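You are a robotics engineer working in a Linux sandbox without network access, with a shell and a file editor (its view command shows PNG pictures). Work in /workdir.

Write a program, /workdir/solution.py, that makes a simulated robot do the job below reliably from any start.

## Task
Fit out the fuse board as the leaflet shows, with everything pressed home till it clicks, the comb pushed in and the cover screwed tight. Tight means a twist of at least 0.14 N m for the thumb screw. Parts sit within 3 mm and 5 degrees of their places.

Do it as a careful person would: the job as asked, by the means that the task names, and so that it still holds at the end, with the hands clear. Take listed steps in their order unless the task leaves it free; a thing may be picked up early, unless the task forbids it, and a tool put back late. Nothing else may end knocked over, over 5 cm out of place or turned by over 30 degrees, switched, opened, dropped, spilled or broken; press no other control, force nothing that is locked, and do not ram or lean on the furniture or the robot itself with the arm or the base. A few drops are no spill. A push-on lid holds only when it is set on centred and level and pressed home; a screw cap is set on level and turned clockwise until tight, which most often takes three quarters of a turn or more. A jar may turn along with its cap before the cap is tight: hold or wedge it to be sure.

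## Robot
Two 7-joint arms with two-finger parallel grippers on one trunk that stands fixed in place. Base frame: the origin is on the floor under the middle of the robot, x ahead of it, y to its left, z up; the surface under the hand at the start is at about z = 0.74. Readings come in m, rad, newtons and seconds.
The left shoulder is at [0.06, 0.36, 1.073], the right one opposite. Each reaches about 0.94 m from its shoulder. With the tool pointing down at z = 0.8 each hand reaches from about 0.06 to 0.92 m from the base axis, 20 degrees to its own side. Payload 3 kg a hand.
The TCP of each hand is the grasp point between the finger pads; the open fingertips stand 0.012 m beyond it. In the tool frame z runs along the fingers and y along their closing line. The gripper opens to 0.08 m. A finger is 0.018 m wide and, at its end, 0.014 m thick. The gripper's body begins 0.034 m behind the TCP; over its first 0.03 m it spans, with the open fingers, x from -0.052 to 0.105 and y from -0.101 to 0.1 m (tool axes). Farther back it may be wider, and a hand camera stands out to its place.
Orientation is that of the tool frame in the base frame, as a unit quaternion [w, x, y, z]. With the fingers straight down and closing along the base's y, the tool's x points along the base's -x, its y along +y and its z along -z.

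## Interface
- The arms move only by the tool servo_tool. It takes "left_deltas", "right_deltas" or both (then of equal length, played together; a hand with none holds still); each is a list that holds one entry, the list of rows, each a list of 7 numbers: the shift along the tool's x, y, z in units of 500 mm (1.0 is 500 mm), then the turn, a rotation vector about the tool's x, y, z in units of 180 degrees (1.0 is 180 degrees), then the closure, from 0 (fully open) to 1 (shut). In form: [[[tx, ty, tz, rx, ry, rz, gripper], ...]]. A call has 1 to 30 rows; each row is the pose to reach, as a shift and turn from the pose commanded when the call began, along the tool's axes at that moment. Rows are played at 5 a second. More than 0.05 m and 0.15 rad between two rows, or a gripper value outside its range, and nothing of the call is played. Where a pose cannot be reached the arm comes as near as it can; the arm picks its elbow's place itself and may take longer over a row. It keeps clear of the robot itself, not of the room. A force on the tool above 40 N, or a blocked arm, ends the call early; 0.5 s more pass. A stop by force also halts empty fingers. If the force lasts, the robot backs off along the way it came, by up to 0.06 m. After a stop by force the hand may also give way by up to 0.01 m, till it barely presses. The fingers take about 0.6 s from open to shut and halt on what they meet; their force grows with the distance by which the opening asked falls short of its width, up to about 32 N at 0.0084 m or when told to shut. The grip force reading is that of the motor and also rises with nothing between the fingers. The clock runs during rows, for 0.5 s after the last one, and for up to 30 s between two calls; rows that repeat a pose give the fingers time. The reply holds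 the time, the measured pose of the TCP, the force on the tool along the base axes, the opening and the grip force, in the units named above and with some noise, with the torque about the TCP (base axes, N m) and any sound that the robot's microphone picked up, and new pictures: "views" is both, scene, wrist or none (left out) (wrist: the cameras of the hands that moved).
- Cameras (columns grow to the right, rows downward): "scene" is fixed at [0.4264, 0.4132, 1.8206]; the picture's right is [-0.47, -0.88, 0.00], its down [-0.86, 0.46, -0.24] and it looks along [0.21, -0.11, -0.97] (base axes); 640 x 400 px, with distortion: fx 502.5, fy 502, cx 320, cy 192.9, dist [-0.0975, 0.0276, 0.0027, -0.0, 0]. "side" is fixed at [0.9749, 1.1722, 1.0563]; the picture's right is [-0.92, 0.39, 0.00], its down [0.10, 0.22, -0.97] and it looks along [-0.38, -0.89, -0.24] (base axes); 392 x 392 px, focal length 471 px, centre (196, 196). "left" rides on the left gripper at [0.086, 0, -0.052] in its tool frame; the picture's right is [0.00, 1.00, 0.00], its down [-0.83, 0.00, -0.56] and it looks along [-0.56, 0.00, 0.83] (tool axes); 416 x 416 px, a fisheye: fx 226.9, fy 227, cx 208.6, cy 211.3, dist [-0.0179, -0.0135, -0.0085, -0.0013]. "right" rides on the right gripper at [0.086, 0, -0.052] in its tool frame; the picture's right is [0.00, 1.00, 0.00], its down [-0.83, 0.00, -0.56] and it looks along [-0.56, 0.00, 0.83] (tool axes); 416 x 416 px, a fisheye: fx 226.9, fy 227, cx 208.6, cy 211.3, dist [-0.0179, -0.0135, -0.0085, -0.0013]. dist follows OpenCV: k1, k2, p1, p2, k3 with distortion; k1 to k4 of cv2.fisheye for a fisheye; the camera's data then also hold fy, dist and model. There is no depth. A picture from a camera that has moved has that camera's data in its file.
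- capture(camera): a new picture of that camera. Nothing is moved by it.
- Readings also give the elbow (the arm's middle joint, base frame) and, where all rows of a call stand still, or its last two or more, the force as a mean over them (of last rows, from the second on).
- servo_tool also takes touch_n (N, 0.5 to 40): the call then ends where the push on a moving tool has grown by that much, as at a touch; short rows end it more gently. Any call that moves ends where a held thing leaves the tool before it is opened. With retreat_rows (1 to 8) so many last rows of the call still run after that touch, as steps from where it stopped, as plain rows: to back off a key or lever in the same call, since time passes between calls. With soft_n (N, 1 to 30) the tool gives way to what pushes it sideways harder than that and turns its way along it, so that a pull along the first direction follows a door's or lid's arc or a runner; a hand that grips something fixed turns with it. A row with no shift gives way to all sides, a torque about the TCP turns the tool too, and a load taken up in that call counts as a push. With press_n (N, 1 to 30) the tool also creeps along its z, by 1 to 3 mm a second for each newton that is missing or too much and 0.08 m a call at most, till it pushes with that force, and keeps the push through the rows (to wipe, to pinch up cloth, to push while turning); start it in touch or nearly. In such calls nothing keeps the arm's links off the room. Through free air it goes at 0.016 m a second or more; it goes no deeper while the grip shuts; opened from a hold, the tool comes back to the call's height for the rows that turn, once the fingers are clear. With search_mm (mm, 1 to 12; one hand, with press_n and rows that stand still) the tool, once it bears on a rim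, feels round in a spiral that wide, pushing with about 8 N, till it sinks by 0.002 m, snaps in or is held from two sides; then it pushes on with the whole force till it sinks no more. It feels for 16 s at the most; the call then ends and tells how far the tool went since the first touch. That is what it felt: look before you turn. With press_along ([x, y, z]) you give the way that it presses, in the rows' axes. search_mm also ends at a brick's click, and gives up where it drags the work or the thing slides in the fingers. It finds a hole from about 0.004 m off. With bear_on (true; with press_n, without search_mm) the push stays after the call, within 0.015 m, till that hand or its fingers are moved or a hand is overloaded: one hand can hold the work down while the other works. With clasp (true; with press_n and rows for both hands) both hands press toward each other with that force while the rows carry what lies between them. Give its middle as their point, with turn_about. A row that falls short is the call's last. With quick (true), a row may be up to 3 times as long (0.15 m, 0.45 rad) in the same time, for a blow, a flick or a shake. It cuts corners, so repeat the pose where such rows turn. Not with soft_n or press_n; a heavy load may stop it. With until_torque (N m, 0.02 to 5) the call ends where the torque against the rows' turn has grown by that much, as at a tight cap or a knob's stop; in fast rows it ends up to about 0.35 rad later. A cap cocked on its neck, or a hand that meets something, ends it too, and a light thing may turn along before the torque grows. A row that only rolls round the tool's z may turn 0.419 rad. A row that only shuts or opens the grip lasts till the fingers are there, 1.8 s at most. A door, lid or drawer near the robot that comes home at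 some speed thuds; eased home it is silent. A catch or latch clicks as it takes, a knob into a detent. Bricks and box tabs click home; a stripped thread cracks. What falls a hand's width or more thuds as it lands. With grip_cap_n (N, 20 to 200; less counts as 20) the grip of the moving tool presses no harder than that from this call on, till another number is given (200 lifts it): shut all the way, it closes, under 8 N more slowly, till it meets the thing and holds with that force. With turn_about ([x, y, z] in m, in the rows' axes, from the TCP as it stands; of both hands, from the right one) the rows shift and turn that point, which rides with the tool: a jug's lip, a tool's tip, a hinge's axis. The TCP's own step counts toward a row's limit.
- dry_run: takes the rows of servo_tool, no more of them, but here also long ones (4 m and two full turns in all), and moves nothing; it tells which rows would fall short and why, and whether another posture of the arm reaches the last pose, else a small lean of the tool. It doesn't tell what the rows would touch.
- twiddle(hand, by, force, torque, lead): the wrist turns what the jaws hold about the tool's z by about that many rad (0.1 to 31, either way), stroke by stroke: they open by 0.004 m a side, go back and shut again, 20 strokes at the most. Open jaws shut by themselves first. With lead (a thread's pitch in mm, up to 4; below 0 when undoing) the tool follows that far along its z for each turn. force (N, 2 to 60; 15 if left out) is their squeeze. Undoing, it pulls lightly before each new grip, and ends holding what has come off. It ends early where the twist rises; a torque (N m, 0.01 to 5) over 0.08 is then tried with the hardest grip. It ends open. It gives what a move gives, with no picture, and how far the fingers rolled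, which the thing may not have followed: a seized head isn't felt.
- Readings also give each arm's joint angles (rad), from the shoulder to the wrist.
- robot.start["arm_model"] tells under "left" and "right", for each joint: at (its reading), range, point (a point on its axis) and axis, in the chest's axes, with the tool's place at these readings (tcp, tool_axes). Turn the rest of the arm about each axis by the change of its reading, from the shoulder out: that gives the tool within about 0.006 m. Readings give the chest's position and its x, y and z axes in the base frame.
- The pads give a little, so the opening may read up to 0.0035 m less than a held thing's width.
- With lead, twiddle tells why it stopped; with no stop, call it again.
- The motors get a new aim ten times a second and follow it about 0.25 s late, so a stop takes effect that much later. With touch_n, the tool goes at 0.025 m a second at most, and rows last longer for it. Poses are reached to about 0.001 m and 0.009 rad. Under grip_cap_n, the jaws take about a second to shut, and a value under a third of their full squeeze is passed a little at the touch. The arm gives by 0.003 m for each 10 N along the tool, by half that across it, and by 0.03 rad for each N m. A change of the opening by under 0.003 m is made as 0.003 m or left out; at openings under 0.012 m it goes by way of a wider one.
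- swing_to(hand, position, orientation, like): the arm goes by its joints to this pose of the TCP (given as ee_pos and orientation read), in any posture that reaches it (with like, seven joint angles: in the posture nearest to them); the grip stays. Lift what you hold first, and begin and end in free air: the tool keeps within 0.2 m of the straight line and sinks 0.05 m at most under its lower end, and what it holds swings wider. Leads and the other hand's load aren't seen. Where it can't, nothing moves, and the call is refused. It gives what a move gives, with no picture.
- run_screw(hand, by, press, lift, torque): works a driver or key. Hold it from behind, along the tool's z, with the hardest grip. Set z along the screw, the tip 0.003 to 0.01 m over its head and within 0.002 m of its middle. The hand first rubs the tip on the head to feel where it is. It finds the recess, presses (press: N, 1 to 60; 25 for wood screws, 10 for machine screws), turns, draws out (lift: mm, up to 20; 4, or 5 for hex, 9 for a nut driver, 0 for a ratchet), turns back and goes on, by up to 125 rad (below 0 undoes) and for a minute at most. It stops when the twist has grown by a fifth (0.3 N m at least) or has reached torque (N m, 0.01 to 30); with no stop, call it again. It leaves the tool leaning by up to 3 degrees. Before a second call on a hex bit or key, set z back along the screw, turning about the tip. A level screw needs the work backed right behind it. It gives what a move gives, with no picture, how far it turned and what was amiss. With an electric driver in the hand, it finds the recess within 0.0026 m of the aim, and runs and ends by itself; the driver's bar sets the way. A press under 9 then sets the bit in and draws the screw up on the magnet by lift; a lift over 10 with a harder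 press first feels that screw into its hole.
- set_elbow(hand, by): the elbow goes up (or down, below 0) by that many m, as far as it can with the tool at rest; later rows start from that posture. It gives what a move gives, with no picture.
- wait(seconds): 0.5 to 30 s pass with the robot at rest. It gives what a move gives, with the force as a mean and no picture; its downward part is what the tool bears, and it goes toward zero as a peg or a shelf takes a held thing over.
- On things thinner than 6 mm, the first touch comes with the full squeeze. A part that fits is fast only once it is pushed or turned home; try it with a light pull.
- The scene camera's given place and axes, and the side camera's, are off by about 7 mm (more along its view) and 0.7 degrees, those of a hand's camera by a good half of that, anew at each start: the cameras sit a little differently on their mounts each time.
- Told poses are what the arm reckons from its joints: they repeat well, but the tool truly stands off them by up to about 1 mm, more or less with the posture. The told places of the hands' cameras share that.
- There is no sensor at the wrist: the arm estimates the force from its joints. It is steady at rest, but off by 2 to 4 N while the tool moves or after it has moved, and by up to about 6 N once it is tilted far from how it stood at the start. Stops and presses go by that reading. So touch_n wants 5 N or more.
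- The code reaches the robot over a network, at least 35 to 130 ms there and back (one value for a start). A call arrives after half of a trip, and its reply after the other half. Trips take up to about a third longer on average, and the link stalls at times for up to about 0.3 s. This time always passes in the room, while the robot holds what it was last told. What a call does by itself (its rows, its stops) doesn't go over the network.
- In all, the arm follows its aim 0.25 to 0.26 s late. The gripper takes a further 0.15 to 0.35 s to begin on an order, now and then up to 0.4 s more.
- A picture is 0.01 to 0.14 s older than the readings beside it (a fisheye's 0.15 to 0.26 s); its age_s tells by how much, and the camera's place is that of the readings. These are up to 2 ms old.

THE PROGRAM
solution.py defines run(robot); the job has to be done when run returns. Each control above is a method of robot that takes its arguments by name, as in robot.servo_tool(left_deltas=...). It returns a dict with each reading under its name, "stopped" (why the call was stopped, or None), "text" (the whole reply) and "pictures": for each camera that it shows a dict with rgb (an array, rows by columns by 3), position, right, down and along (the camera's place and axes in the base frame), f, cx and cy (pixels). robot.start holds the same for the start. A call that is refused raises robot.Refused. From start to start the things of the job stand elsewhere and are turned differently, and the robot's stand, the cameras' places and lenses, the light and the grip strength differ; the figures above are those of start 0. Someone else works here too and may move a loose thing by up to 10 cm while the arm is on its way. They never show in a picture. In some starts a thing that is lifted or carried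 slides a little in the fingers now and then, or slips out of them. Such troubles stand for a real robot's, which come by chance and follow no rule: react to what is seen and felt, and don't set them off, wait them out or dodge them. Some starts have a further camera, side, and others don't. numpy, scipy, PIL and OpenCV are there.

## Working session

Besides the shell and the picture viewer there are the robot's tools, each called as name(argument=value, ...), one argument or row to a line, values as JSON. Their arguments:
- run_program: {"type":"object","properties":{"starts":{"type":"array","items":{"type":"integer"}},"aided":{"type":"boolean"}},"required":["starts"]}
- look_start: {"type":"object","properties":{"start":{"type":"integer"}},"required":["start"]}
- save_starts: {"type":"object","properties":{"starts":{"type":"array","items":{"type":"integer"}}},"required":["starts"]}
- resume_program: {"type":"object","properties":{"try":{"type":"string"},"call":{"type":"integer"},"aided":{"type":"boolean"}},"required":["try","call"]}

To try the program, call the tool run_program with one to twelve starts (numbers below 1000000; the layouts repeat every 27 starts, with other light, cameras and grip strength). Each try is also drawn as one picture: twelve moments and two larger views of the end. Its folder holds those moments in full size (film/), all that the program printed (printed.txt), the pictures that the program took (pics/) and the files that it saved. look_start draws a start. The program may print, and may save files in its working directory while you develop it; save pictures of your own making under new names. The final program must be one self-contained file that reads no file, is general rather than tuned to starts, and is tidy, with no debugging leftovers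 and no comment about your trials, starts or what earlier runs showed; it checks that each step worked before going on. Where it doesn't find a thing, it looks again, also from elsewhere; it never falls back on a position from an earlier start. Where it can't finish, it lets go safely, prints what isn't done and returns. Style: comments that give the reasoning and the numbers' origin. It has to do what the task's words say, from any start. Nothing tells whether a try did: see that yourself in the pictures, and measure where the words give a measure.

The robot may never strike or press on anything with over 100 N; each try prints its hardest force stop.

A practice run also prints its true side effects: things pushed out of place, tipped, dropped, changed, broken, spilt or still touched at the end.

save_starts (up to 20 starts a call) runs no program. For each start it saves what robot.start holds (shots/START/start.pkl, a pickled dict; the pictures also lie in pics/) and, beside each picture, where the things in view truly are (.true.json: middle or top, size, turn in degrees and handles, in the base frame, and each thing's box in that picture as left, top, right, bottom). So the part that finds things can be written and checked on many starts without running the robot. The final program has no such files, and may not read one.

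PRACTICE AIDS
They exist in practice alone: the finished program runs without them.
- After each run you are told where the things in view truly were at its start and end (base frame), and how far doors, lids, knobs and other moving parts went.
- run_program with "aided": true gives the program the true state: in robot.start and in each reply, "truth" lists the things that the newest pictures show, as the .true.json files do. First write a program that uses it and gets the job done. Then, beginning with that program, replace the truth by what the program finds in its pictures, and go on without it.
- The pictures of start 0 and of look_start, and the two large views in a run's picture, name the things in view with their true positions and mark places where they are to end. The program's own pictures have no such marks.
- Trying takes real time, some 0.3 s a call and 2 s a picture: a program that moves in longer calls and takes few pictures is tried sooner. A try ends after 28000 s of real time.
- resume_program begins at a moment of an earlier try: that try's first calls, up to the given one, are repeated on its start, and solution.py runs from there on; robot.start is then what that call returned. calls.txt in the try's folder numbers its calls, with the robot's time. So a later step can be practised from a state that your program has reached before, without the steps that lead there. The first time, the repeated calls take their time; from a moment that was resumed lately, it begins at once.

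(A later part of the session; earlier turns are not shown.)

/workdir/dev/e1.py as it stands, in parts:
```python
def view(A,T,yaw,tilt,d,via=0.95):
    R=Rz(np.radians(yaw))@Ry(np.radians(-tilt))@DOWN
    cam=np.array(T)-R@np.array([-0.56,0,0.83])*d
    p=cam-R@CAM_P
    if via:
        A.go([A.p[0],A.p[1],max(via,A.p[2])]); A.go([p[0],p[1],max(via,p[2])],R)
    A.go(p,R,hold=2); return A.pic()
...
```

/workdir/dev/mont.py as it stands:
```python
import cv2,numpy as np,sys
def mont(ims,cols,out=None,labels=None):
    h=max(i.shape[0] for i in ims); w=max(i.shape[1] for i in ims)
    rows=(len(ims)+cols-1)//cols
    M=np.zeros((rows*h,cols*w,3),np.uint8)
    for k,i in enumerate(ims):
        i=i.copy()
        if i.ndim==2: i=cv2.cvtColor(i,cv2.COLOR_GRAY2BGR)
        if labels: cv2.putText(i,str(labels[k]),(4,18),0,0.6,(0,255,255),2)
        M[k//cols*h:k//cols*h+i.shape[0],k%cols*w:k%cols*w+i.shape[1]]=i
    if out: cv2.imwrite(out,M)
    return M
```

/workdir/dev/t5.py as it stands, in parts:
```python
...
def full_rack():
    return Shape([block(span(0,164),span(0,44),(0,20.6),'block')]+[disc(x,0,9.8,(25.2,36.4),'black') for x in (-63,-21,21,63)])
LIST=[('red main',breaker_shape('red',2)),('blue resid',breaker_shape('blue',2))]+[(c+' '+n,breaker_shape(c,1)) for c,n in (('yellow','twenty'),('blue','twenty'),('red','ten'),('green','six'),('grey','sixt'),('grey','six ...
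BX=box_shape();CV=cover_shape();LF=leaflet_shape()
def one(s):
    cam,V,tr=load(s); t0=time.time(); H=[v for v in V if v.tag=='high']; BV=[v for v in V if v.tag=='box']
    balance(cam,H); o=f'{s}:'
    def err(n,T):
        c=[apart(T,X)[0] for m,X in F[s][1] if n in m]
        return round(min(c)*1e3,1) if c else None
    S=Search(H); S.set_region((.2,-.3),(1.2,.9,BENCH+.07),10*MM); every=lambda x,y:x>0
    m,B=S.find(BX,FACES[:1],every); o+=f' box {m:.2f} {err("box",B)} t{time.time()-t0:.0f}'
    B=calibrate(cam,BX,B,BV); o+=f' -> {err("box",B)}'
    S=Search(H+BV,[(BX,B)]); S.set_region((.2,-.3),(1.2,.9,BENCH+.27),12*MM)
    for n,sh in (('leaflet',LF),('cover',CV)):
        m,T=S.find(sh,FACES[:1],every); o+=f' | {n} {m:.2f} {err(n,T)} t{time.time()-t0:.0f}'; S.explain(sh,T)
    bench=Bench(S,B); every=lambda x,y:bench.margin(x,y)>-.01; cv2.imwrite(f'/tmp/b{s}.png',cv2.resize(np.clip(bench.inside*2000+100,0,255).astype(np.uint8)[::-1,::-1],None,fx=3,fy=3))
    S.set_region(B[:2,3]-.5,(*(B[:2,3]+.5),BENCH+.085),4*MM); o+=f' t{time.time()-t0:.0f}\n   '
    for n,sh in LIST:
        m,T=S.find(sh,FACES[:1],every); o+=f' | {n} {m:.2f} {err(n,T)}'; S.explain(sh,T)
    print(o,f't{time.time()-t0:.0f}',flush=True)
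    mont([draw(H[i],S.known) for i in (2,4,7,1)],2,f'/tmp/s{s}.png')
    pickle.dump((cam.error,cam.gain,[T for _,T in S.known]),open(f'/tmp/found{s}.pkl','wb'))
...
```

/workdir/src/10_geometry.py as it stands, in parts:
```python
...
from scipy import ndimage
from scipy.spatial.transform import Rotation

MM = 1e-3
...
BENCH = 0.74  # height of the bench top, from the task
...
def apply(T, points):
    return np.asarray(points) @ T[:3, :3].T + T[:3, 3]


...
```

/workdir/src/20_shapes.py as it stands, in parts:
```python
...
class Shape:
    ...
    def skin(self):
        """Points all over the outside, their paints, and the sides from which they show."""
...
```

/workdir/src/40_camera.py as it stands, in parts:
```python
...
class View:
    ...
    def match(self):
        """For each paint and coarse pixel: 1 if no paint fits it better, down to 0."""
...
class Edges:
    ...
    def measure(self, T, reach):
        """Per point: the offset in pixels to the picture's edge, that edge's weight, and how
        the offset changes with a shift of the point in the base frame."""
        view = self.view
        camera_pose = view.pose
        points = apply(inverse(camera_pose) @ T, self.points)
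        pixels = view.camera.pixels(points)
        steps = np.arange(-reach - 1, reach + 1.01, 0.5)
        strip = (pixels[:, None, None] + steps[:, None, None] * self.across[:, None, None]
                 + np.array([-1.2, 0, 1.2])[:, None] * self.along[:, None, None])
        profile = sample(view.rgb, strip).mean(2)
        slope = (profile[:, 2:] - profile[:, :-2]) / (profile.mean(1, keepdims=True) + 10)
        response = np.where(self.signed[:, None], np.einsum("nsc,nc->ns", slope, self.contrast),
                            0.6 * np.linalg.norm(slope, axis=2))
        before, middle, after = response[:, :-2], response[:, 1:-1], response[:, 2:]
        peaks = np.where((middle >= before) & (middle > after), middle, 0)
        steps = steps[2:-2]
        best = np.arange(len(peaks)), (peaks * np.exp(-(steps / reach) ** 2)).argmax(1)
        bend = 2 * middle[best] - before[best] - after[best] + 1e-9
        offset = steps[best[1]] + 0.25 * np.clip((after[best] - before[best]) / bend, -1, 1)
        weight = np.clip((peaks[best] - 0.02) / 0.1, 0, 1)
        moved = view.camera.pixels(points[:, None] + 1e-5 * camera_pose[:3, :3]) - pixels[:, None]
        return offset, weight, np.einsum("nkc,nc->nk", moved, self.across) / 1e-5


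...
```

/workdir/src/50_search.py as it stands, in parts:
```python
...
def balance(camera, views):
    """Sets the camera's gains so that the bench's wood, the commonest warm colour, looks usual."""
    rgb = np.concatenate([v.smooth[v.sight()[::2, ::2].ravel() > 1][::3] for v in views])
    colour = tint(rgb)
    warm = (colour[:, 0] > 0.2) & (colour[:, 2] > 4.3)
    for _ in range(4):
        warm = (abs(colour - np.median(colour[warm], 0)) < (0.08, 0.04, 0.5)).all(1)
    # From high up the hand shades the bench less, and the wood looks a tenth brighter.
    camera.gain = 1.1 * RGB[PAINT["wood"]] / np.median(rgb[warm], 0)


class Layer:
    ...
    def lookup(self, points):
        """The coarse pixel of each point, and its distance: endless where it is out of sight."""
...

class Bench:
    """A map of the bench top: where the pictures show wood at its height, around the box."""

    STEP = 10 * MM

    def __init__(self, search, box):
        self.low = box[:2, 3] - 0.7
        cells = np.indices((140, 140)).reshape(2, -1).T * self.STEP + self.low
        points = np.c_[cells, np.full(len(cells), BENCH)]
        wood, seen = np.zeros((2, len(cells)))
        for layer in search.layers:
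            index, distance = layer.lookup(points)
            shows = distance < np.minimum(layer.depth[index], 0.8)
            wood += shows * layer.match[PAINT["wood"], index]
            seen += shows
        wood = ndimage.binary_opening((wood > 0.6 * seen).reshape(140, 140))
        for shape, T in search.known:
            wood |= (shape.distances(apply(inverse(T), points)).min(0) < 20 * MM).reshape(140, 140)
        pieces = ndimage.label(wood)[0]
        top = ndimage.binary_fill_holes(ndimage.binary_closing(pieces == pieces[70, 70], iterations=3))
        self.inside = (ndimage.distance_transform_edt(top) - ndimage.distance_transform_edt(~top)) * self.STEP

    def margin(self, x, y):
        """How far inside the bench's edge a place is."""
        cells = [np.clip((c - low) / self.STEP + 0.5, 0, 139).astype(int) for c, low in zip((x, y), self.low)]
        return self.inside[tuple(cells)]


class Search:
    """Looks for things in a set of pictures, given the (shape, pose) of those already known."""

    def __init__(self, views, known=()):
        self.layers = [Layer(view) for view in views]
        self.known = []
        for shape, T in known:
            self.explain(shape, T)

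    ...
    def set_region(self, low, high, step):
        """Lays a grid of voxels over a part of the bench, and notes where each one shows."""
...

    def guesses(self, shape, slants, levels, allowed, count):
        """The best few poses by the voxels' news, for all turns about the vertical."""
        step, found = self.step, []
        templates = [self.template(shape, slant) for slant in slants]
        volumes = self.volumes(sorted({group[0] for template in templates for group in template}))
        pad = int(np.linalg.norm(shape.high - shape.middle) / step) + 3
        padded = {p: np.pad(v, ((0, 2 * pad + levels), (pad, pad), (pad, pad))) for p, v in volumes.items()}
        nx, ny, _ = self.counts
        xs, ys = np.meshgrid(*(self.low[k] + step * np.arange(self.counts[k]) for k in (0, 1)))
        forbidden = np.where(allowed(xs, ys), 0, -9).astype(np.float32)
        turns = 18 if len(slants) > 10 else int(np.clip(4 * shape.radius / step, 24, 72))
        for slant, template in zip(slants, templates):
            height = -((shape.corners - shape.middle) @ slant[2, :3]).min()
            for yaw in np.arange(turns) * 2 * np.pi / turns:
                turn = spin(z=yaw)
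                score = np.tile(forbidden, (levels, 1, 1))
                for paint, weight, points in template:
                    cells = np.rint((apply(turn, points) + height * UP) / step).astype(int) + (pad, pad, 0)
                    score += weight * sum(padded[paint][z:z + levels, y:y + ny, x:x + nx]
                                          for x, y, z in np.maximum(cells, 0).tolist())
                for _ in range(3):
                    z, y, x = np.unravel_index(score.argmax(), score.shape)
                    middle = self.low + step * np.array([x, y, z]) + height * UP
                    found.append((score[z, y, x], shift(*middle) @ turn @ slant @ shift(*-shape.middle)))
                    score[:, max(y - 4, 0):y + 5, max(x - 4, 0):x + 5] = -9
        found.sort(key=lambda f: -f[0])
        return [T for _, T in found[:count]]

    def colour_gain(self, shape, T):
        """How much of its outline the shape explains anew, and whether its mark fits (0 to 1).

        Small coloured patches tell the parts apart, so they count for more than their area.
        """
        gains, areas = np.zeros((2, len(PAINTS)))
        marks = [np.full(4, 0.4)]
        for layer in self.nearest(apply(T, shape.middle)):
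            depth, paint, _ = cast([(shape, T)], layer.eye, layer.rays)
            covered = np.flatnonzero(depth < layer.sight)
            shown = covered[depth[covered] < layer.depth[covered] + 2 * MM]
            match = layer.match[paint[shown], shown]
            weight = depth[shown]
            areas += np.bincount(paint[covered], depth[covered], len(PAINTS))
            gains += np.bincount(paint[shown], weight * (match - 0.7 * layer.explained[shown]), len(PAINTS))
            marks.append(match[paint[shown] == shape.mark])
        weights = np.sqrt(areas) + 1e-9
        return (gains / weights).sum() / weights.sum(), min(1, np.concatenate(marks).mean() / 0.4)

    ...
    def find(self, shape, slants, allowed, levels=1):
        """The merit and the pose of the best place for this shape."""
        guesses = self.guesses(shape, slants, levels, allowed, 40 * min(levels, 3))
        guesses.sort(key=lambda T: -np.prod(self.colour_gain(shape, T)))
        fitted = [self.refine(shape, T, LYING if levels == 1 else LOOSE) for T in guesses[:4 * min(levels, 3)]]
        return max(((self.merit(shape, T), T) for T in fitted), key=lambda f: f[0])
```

View /tmp/a.png

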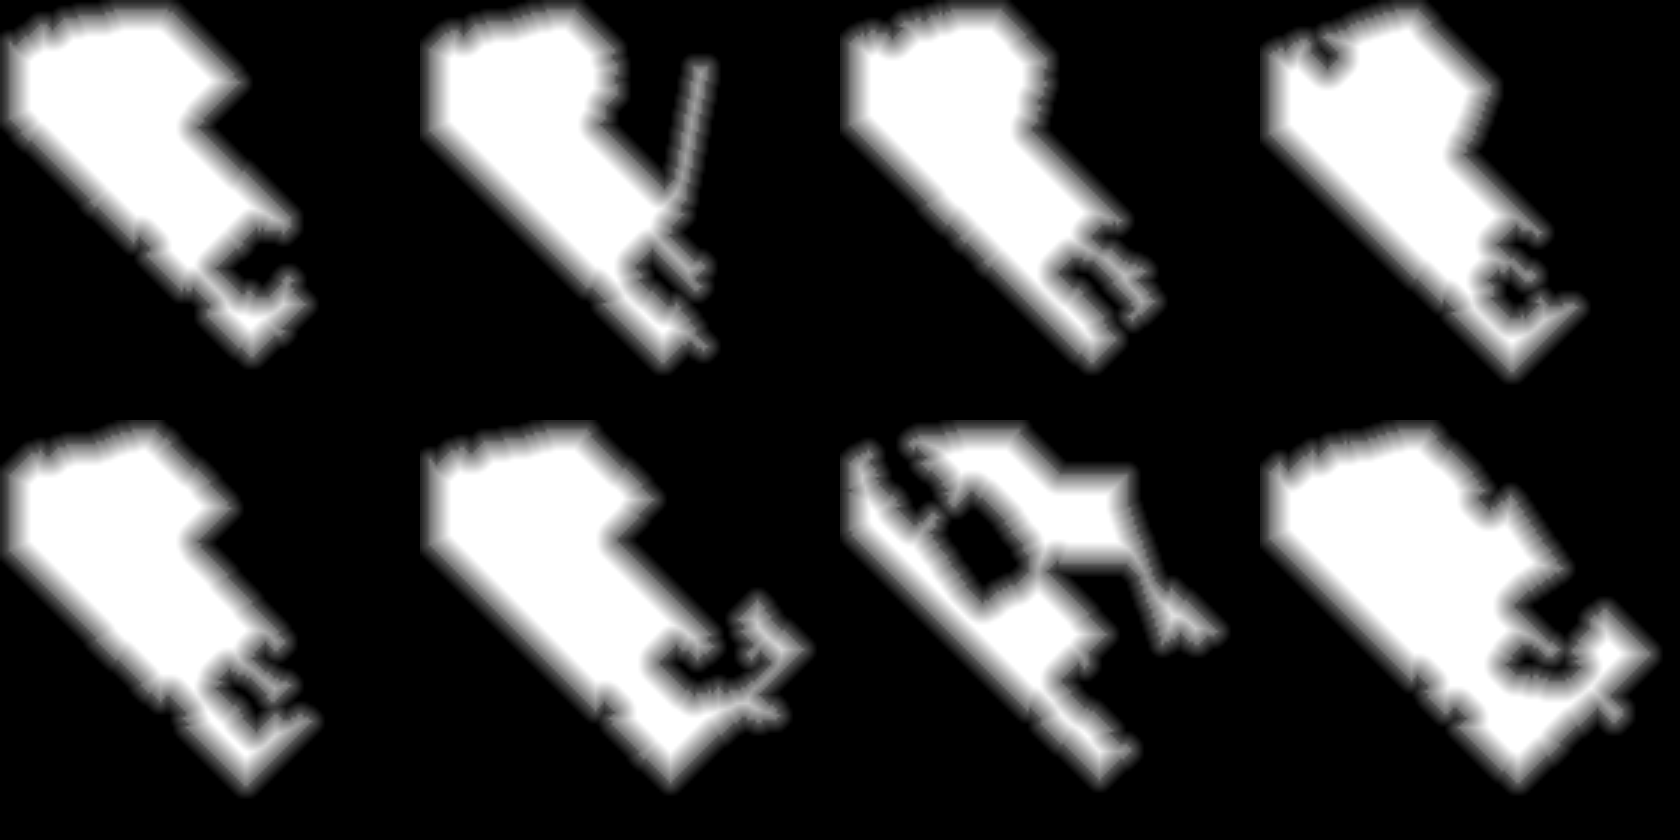

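```bash
cd /workdir; python - <<'E'
s=open('src/50_search.py').read()
a=s.index('class Bench:'); b=s.index('class Search:')
s=s[:a]+'''class Bench:
    """A map of the bench top around the box: where the pictures show wood at its height."""

    STEP, SIZE = 10 * MM, 120

    def __init__(self, search, box):
        size = self.SIZE, self.SIZE
        self.low = box[:2, 3] - self.STEP * self.SIZE / 2
        cells = np.indices(size).reshape(2, -1).T * self.STEP + self.low
        self.points = np.c_[cells, np.full(len(cells), BENCH)]
        wood, seen = np.zeros((2, len(cells)))
        for layer in search.layers:
            index, distance = layer.lookup(self.points)
            shows = distance < np.minimum(layer.depth[index], 0.8)
            wood += shows * layer.match[PAINT["wood"], index]
            seen += shows
        share = (wood / (seen + 0.3)).reshape(size)
        pieces = ndimage.label(ndimage.binary_opening(share > 0.3))[0]
        top = np.argwhere(pieces == np.bincount(pieces.flat)[1:].argmax() + 1)
        # Things hide parts of the top, but it is convex.
        self.sides = ConvexHull(top * self.STEP + self.low).equations
        # Closing takes out the splashes of paint.
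        bare = ndimage.binary_closing(share > 0.65, iterations=2)
        self.room = ndimage.distance_transform_edt(bare).ravel() * self.STEP

    def margin(self, points):
        """How far inside the bench's edge each point is."""
        return -(points[..., :2] @ self.sides[:, :2].T + self.sides[:, 2]).max(-1)


'''+s[b:]
s=s.replace("forbidden = np.where(allowed(xs, ys), 0, -9)","forbidden = np.where(allowed(np.dstack([xs, ys])), 0, -9)")
s=s.replace('''        found.sort(key=lambda f: -f[0])
        return [T for _, T in found[:count]]
''','''        # No single place may take up all the guesses.
        chosen, middles = [], np.zeros((0, 3))
        for _, T in sorted(found, key=lambda f: -f[0]):
            middle = apply(T, shape.middle)
            if len(chosen) < count and (np.linalg.norm(middles - middle, axis=1) < shape.radius).sum() < count / crowd:
                chosen.append(T)
                middles = np.r_[middles, [middle]]
        return chosen
''').replace("def guesses(self, shape, slants, levels, allowed, count):","def guesses(self, shape, slants, levels, allowed, count, crowd):").replace("allowed, 40 * min(levels, 3))","allowed, 40 * min(levels, 3), 4 if levels == 1 else 2)")
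s=s.replace("for _ in range(3):\n                    z, y, x","for _ in range(4):\n                    z, y, x").replace("score[:, max(y - 4, 0):y + 5, max(x - 4, 0):x + 5] = -9","score[:, max(y - pad // 2, 0):y + pad // 2 + 1, max(x - pad // 2, 0):x + pad // 2 + 1] = -9")
s=s.replace('''        marks = [np.full(4, 0.4)]''','''        marks, surroundings = [np.full(4, 0.4)], [np.zeros(4)]
        main = np.bincount(shape.skin[1]).argmax()''')
s=s.replace('''        weights = np.sqrt(areas) + 1e-9
        return (gains / weights).sum() / weights.sum(), min''','''            outline = (depth < layer.sight).reshape(layer.view.camera.coarse, -1).astype(np.uint8)
            ring = (cv2.dilate(outline, np.ones((7, 7))) > cv2.dilate(outline, np.ones((3, 3)))).ravel()
            ring = np.flatnonzero(ring & (layer.sight > 1))
            surroundings.append(np.maximum(layer.match[main, ring] - layer.explained[ring], 0))
        weights = np.sqrt(areas) + 1e-9
        gain = (gains / weights).sum() / weights.sum() - 0.7 * np.concatenate(surroundings).mean()
        return gain, min''')
open('src/50_search.py','w').write(s)
s=open('src/10_geometry.py').read()
s=s.replace('from scipy.spatial.t','from scipy.spatial import ConvexHull\nfrom scipy.spatial.t')
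open('src/10_geometry.py','w').write(s)
s=open('src/40_camera.py').read()
s=s.replace("(profile.mean(1, keepdims=True) + 10)","(0.85 * profile.mean(1, keepdims=True) + 25)")
open('src/40_camera.py','w').write(s)
s=open('dev/t5.py').read()
a=s.index("    bench=Bench"); b=s.index("    S.set_region(B[:2,3]-.5")
s=s[:a]+s[b:]
s=s.replace("every=lambda x,y:x>0","every=lambda p:p[...,0]>0")
s=s.replace("    for n,sh in (('leaflet'","""    bench=Bench(S,B); every=lambda p:bench.margin(p)>0; cv2.imwrite(f'/tmp/b{s}.png',cv2.resize(np.dstack([np.clip(bench.margin(bench.points)*2000+100,0,255),np.clip(bench.room*3000,0,255),(bench.margin(bench.points)>0)*100]).reshape(120,120,3).astype(np.uint8)[::-1,::-1],None,fx=3,fy=3))
    for n,sh in (('leaflet'""")
s=s.replace("('rack',full_rack())]","]; LIST.insert(0,('rack',full_rack()))")
open('dev/t5.py','w').write(s)
E
cat > dev/r5.sh <<'E'
export OMP_NUM_THREADS=1 OPENBLAS_NUM_THREADS=1; (python dev/t5.py 0 1 2 3 4 5 > /tmp/o1 & python dev/t5.py 8 11 13 16 17 21 >/tmp/o2; wait); cat /tmp/o1 /tmp/o2 | sed -E 's/ (twenty|sixt|ten|six|main|resid|neut|earth)//g'
E
sh dev/r5.sh; python -c "
import sys,cv2; sys.path.insert(0,'dev')
from mont import mont
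mont([cv2.imread(f'/tmp/b{s}.png') for s in (0,1,2,3,4,5,8,11)],4,'/tmp/a.png')"
```

```text
0: box 1.24 3.0 t2 -> 0.0 | leaflet 1.31 None t3 | cover 1.41 0.7 t4 t6
    | rack 0.66 None | red 1.38 0.8 | blue 1.35 0.4 | yellow 1.15 0.1 | blue 1.41 0.6 | red 1.11 1.0 | green 1.32 0.3 | grey 1.31 0.3 | grey 0.41 412.3 | blue 1.08 0.3 | green 1.24 0.5 | comb 1.35 0.9 | cable 1.45 0.3 | cable 1.36 0.4 | blank 1.30 0.5 | blank 1.16 76.8 t15
1: box 1.32 3.8 t2 -> 0.1 | leaflet 1.10 None t3 | cover 1.51 1.5 t4 t5
    | rack 0.84 None | red 1.14 1.1 | blue 1.42 0.4 | yellow 0.99 0.4 | blue 1.34 0.6 | red 1.13 0.3 | green 1.43 0.6 | grey 1.32 0.3 | grey 1.28 0.6 | blue 1.15 1.1 | green 1.16 0.2 | comb 1.38 0.4 | cable 1.56 0.6 | cable 1.46 0.4 | blank 1.33 0.3 | blank 1.25 137.5 t16
2: box 0.90 3.0 t2 -> 0.1 | leaflet 1.51 None t3 | cover 1.39 1.1 t4 t5
    | rack 0.30 None | red 1.17 1.0 | blue 1.29 0.8 | yellow 0.93 0.9 | blue 1.43 0.3 | red 1.01 1.2 | green 1.42 1.2 | grey 1.07 0.8 | grey 1.03 0.8 | blue 1.09 1.0 | green 1.05 1.1 | comb 1.31 0.3 | cable 1.58 0.3 | cable 1.48 0.5 | blank 1.39 36.4 | blank 1.34 0.6 t16
3: box 1.06 1.9 t2 -> 0.1 | leaflet 0.63 None t3 | cover 1.30 1.3 t4 t6
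    | rack 0.64 None | red 0.98 0.5 | blue 1.28 0.4 | yellow 0.96 0.4 | blue 1.38 0.4 | red 1.04 0.4 | green 1.18 0.6 | grey 1.19 0.4 | grey 1.18 0.4 | blue 0.80 1.0 | green 0.27 1.1 | comb 1.38 0.7 | cable 1.48 0.6 | cable 1.45 0.9 | blank 1.28 1.4 | blank 1.00 401.2 t17
4: box 1.28 5.5 t2 -> 0.0 | leaflet 0.55 None t3 | cover 1.44 0.4 t4 t5
    | rack 0.77 None | red 1.12 2.3 | blue 1.34 1.6 | yellow 1.22 0.4 | blue 1.43 1.8 | red 1.14 0.4 | green 1.36 1.0 | grey 1.24 0.8 | grey 0.98 2.3 | blue 1.25 0.8 | green 1.12 0.3 | comb 1.31 0.8 | cable 1.62 0.6 | cable 1.53 0.3 | blank 1.43 164.5 | blank 1.30 0.9 t16
5: box 1.36 5.7 t1 -> 0.0 | leaflet 0.67 None t3 | cover 1.40 2.2 t4 t5
    | rack 0.48 None | red 1.20 2.3 | blue 1.36 2.0 | yellow 1.07 2.1 | blue 1.50 1.8 | red 1.16 1.8 | green 1.41 2.4 | grey 1.23 1.8 | grey 1.18 1.8 | blue 1.26 2.0 | green 1.28 1.8 | comb 1.47 1.9 | cable 1.34 2.1 | cable 0.89 487.0 | blank 1.17 2.5 | blank 0.85 372.6 t14
8: box 1.03 2.7 t2 -> 0.0 | leaflet 0.79 None t4 | cover 1.33 1.0 t5 t6
    | rack 0.57 None | red 1.09 1.1 | blue 1.30 0.7 | yellow 1.02 0.6 | blue 1.32 1.1 | red 1.05 0.6 | green 1.26 1.0 | grey 1.15 0.5 | grey 0.98 1.5 | blue 1.04 1.3 | green 1.01 1.0 | comb 1.43 0.6 | cable 1.51 0.9 | cable 1.35 1.1 | blank 1.22 0.8 | blank 1.08 64.5 t16
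11: box 1.25 2.3 t2 -> 0.0 | leaflet 0.65 None t3 | cover 1.45 1.6 t4 t5
    | rack 0.52 None | red 1.19 1.3 | blue 1.43 2.3 | yellow 0.97 1.2 | blue 1.48 1.4 | red 1.06 1.2 | green 1.44 1.2 | grey 1.16 1.2 | grey 0.98 1.4 | blue 1.11 1.7 | green 1.12 1.6 | comb 1.38 1.6 | cable 1.56 1.3 | cable 1.38 1.6 | blank 0.99 355.4 | blank 0.88 339.4 t16
13: box 1.30 5.8 t2 -> 0.3 | leaflet 0.96 None t4 | cover 1.40 0.6 t5 t6
    | rack 0.64 None | red 1.28 1.0 | blue 1.29 1.3 | yellow 1.23 0.4 | blue 1.28 1.1 | red 1.18 0.5 | green 1.27 0.5 | grey 1.30 0.6 | grey 0.98 0.7 | blue 1.29 0.6 | green 1.31 0.5 | comb 1.49 1.0 | cable 1.52 0.4 | cable 1.42 0.3 | blank 1.24 0.9 | blank 1.11 74.3 t16
16: box 1.10 8.0 t2 -> 0.1 | leaflet 1.33 None t4 | cover 1.43 0.7 t5 t6
    | rack 0.75 None | red 1.12 0.6 | blue 1.49 0.4 | yellow 1.01 0.6 | blue 1.38 0.6 | red 1.21 0.9 | green 1.30 0.7 | grey 1.08 0.7 | grey 1.05 0.7 | blue 1.00 0.8 | green 1.19 0.6 | comb 1.49 0.5 | cable 1.65 0.4 | cable 1.54 0.7 | blank 1.25 71.9 | blank 1.22 0.7 t18
17: box 1.28 3.3 t2 -> 0.0 | leaflet 1.55 None t3 | cover 1.43 1.2 t4 t6
    | rack 0.77 None | red 1.21 1.4 | blue 1.44 0.9 | yellow 1.08 0.3 | blue 1.45 0.7 | red 1.21 0.7 | green 1.44 1.0 | grey 1.44 0.3 | grey 1.12 0.9 | blue 1.28 1.2 | green 0.93 0.1 | comb 1.34 1.2 | cable 1.61 0.6 | cable 1.55 0.9 | blank 1.34 1.9 | blank 1.28 66.6 t15
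21: box 1.13 4.4 t1 -> 0.0 | leaflet 0.57 None t3 | cover 1.50 1.3 t4 t5
    | rack 0.61 None | red 1.23 0.8 | blue 1.45 0.9 | yellow 1.05 1.3 | blue 1.38 0.9 | red 1.19 1.2 | green 1.53 0.8 | grey 1.29 1.4 | grey 1.28 1.1 | blue 1.23 1.5 | green 1.02 0.8 | comb 1.37 0.9 | cable 1.58 1.0 | cable 1.44 1.6 | blank 1.29 1.6 | blank 1.14 137.1 t14
```

View /tmp/a.png

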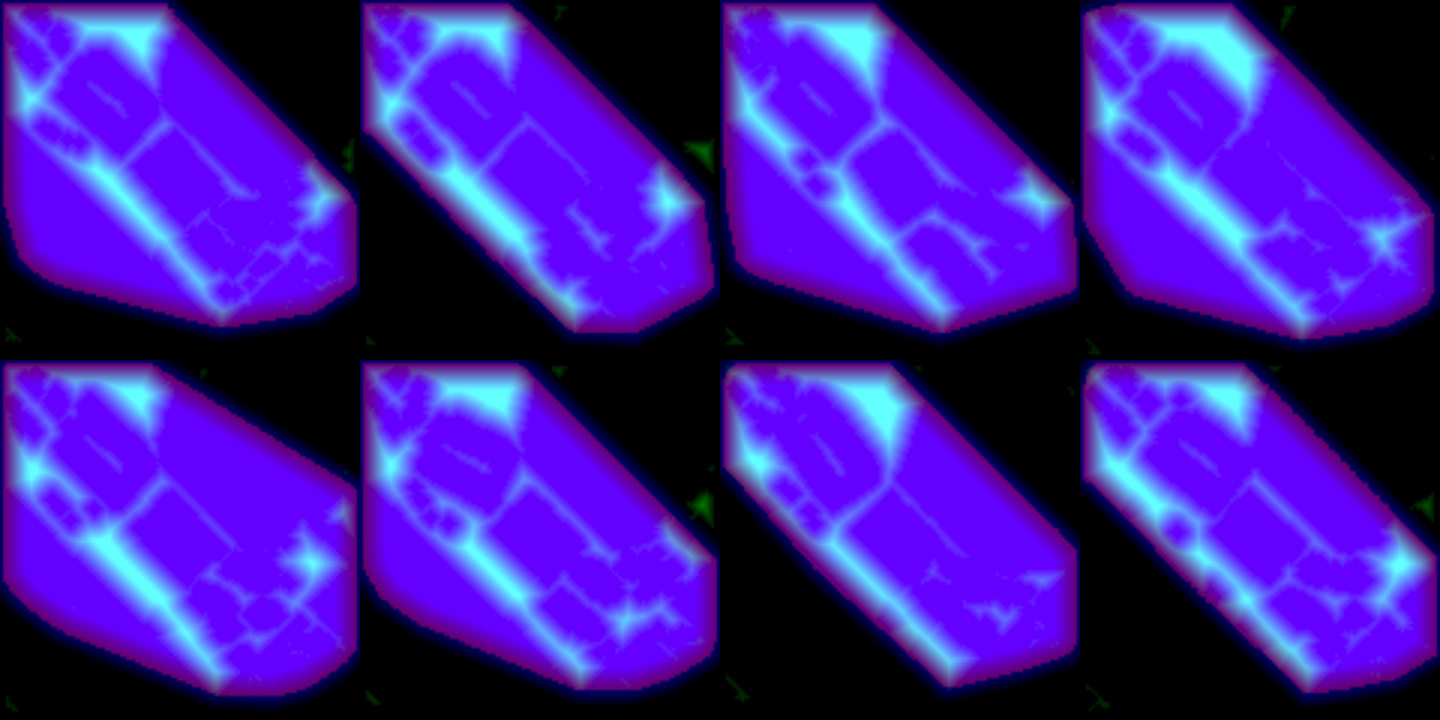

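```bash
cd /workdir; python -c "
import sys,cv2; sys.path.insert(0,'dev')
from mont import mont
ims=[]
for s in (3,4,5,11):
    m=cv2.imread(f'/tmp/s{s}.png'); ims+=[cv2.resize(x,None,fx=.6,fy=.6,interpolation=3) for x in (m[:832,:832],m[832:,:832],m[832:,832:])]
mont(ims,3,'/tmp/a.png')"
```

```text
(no output)
```

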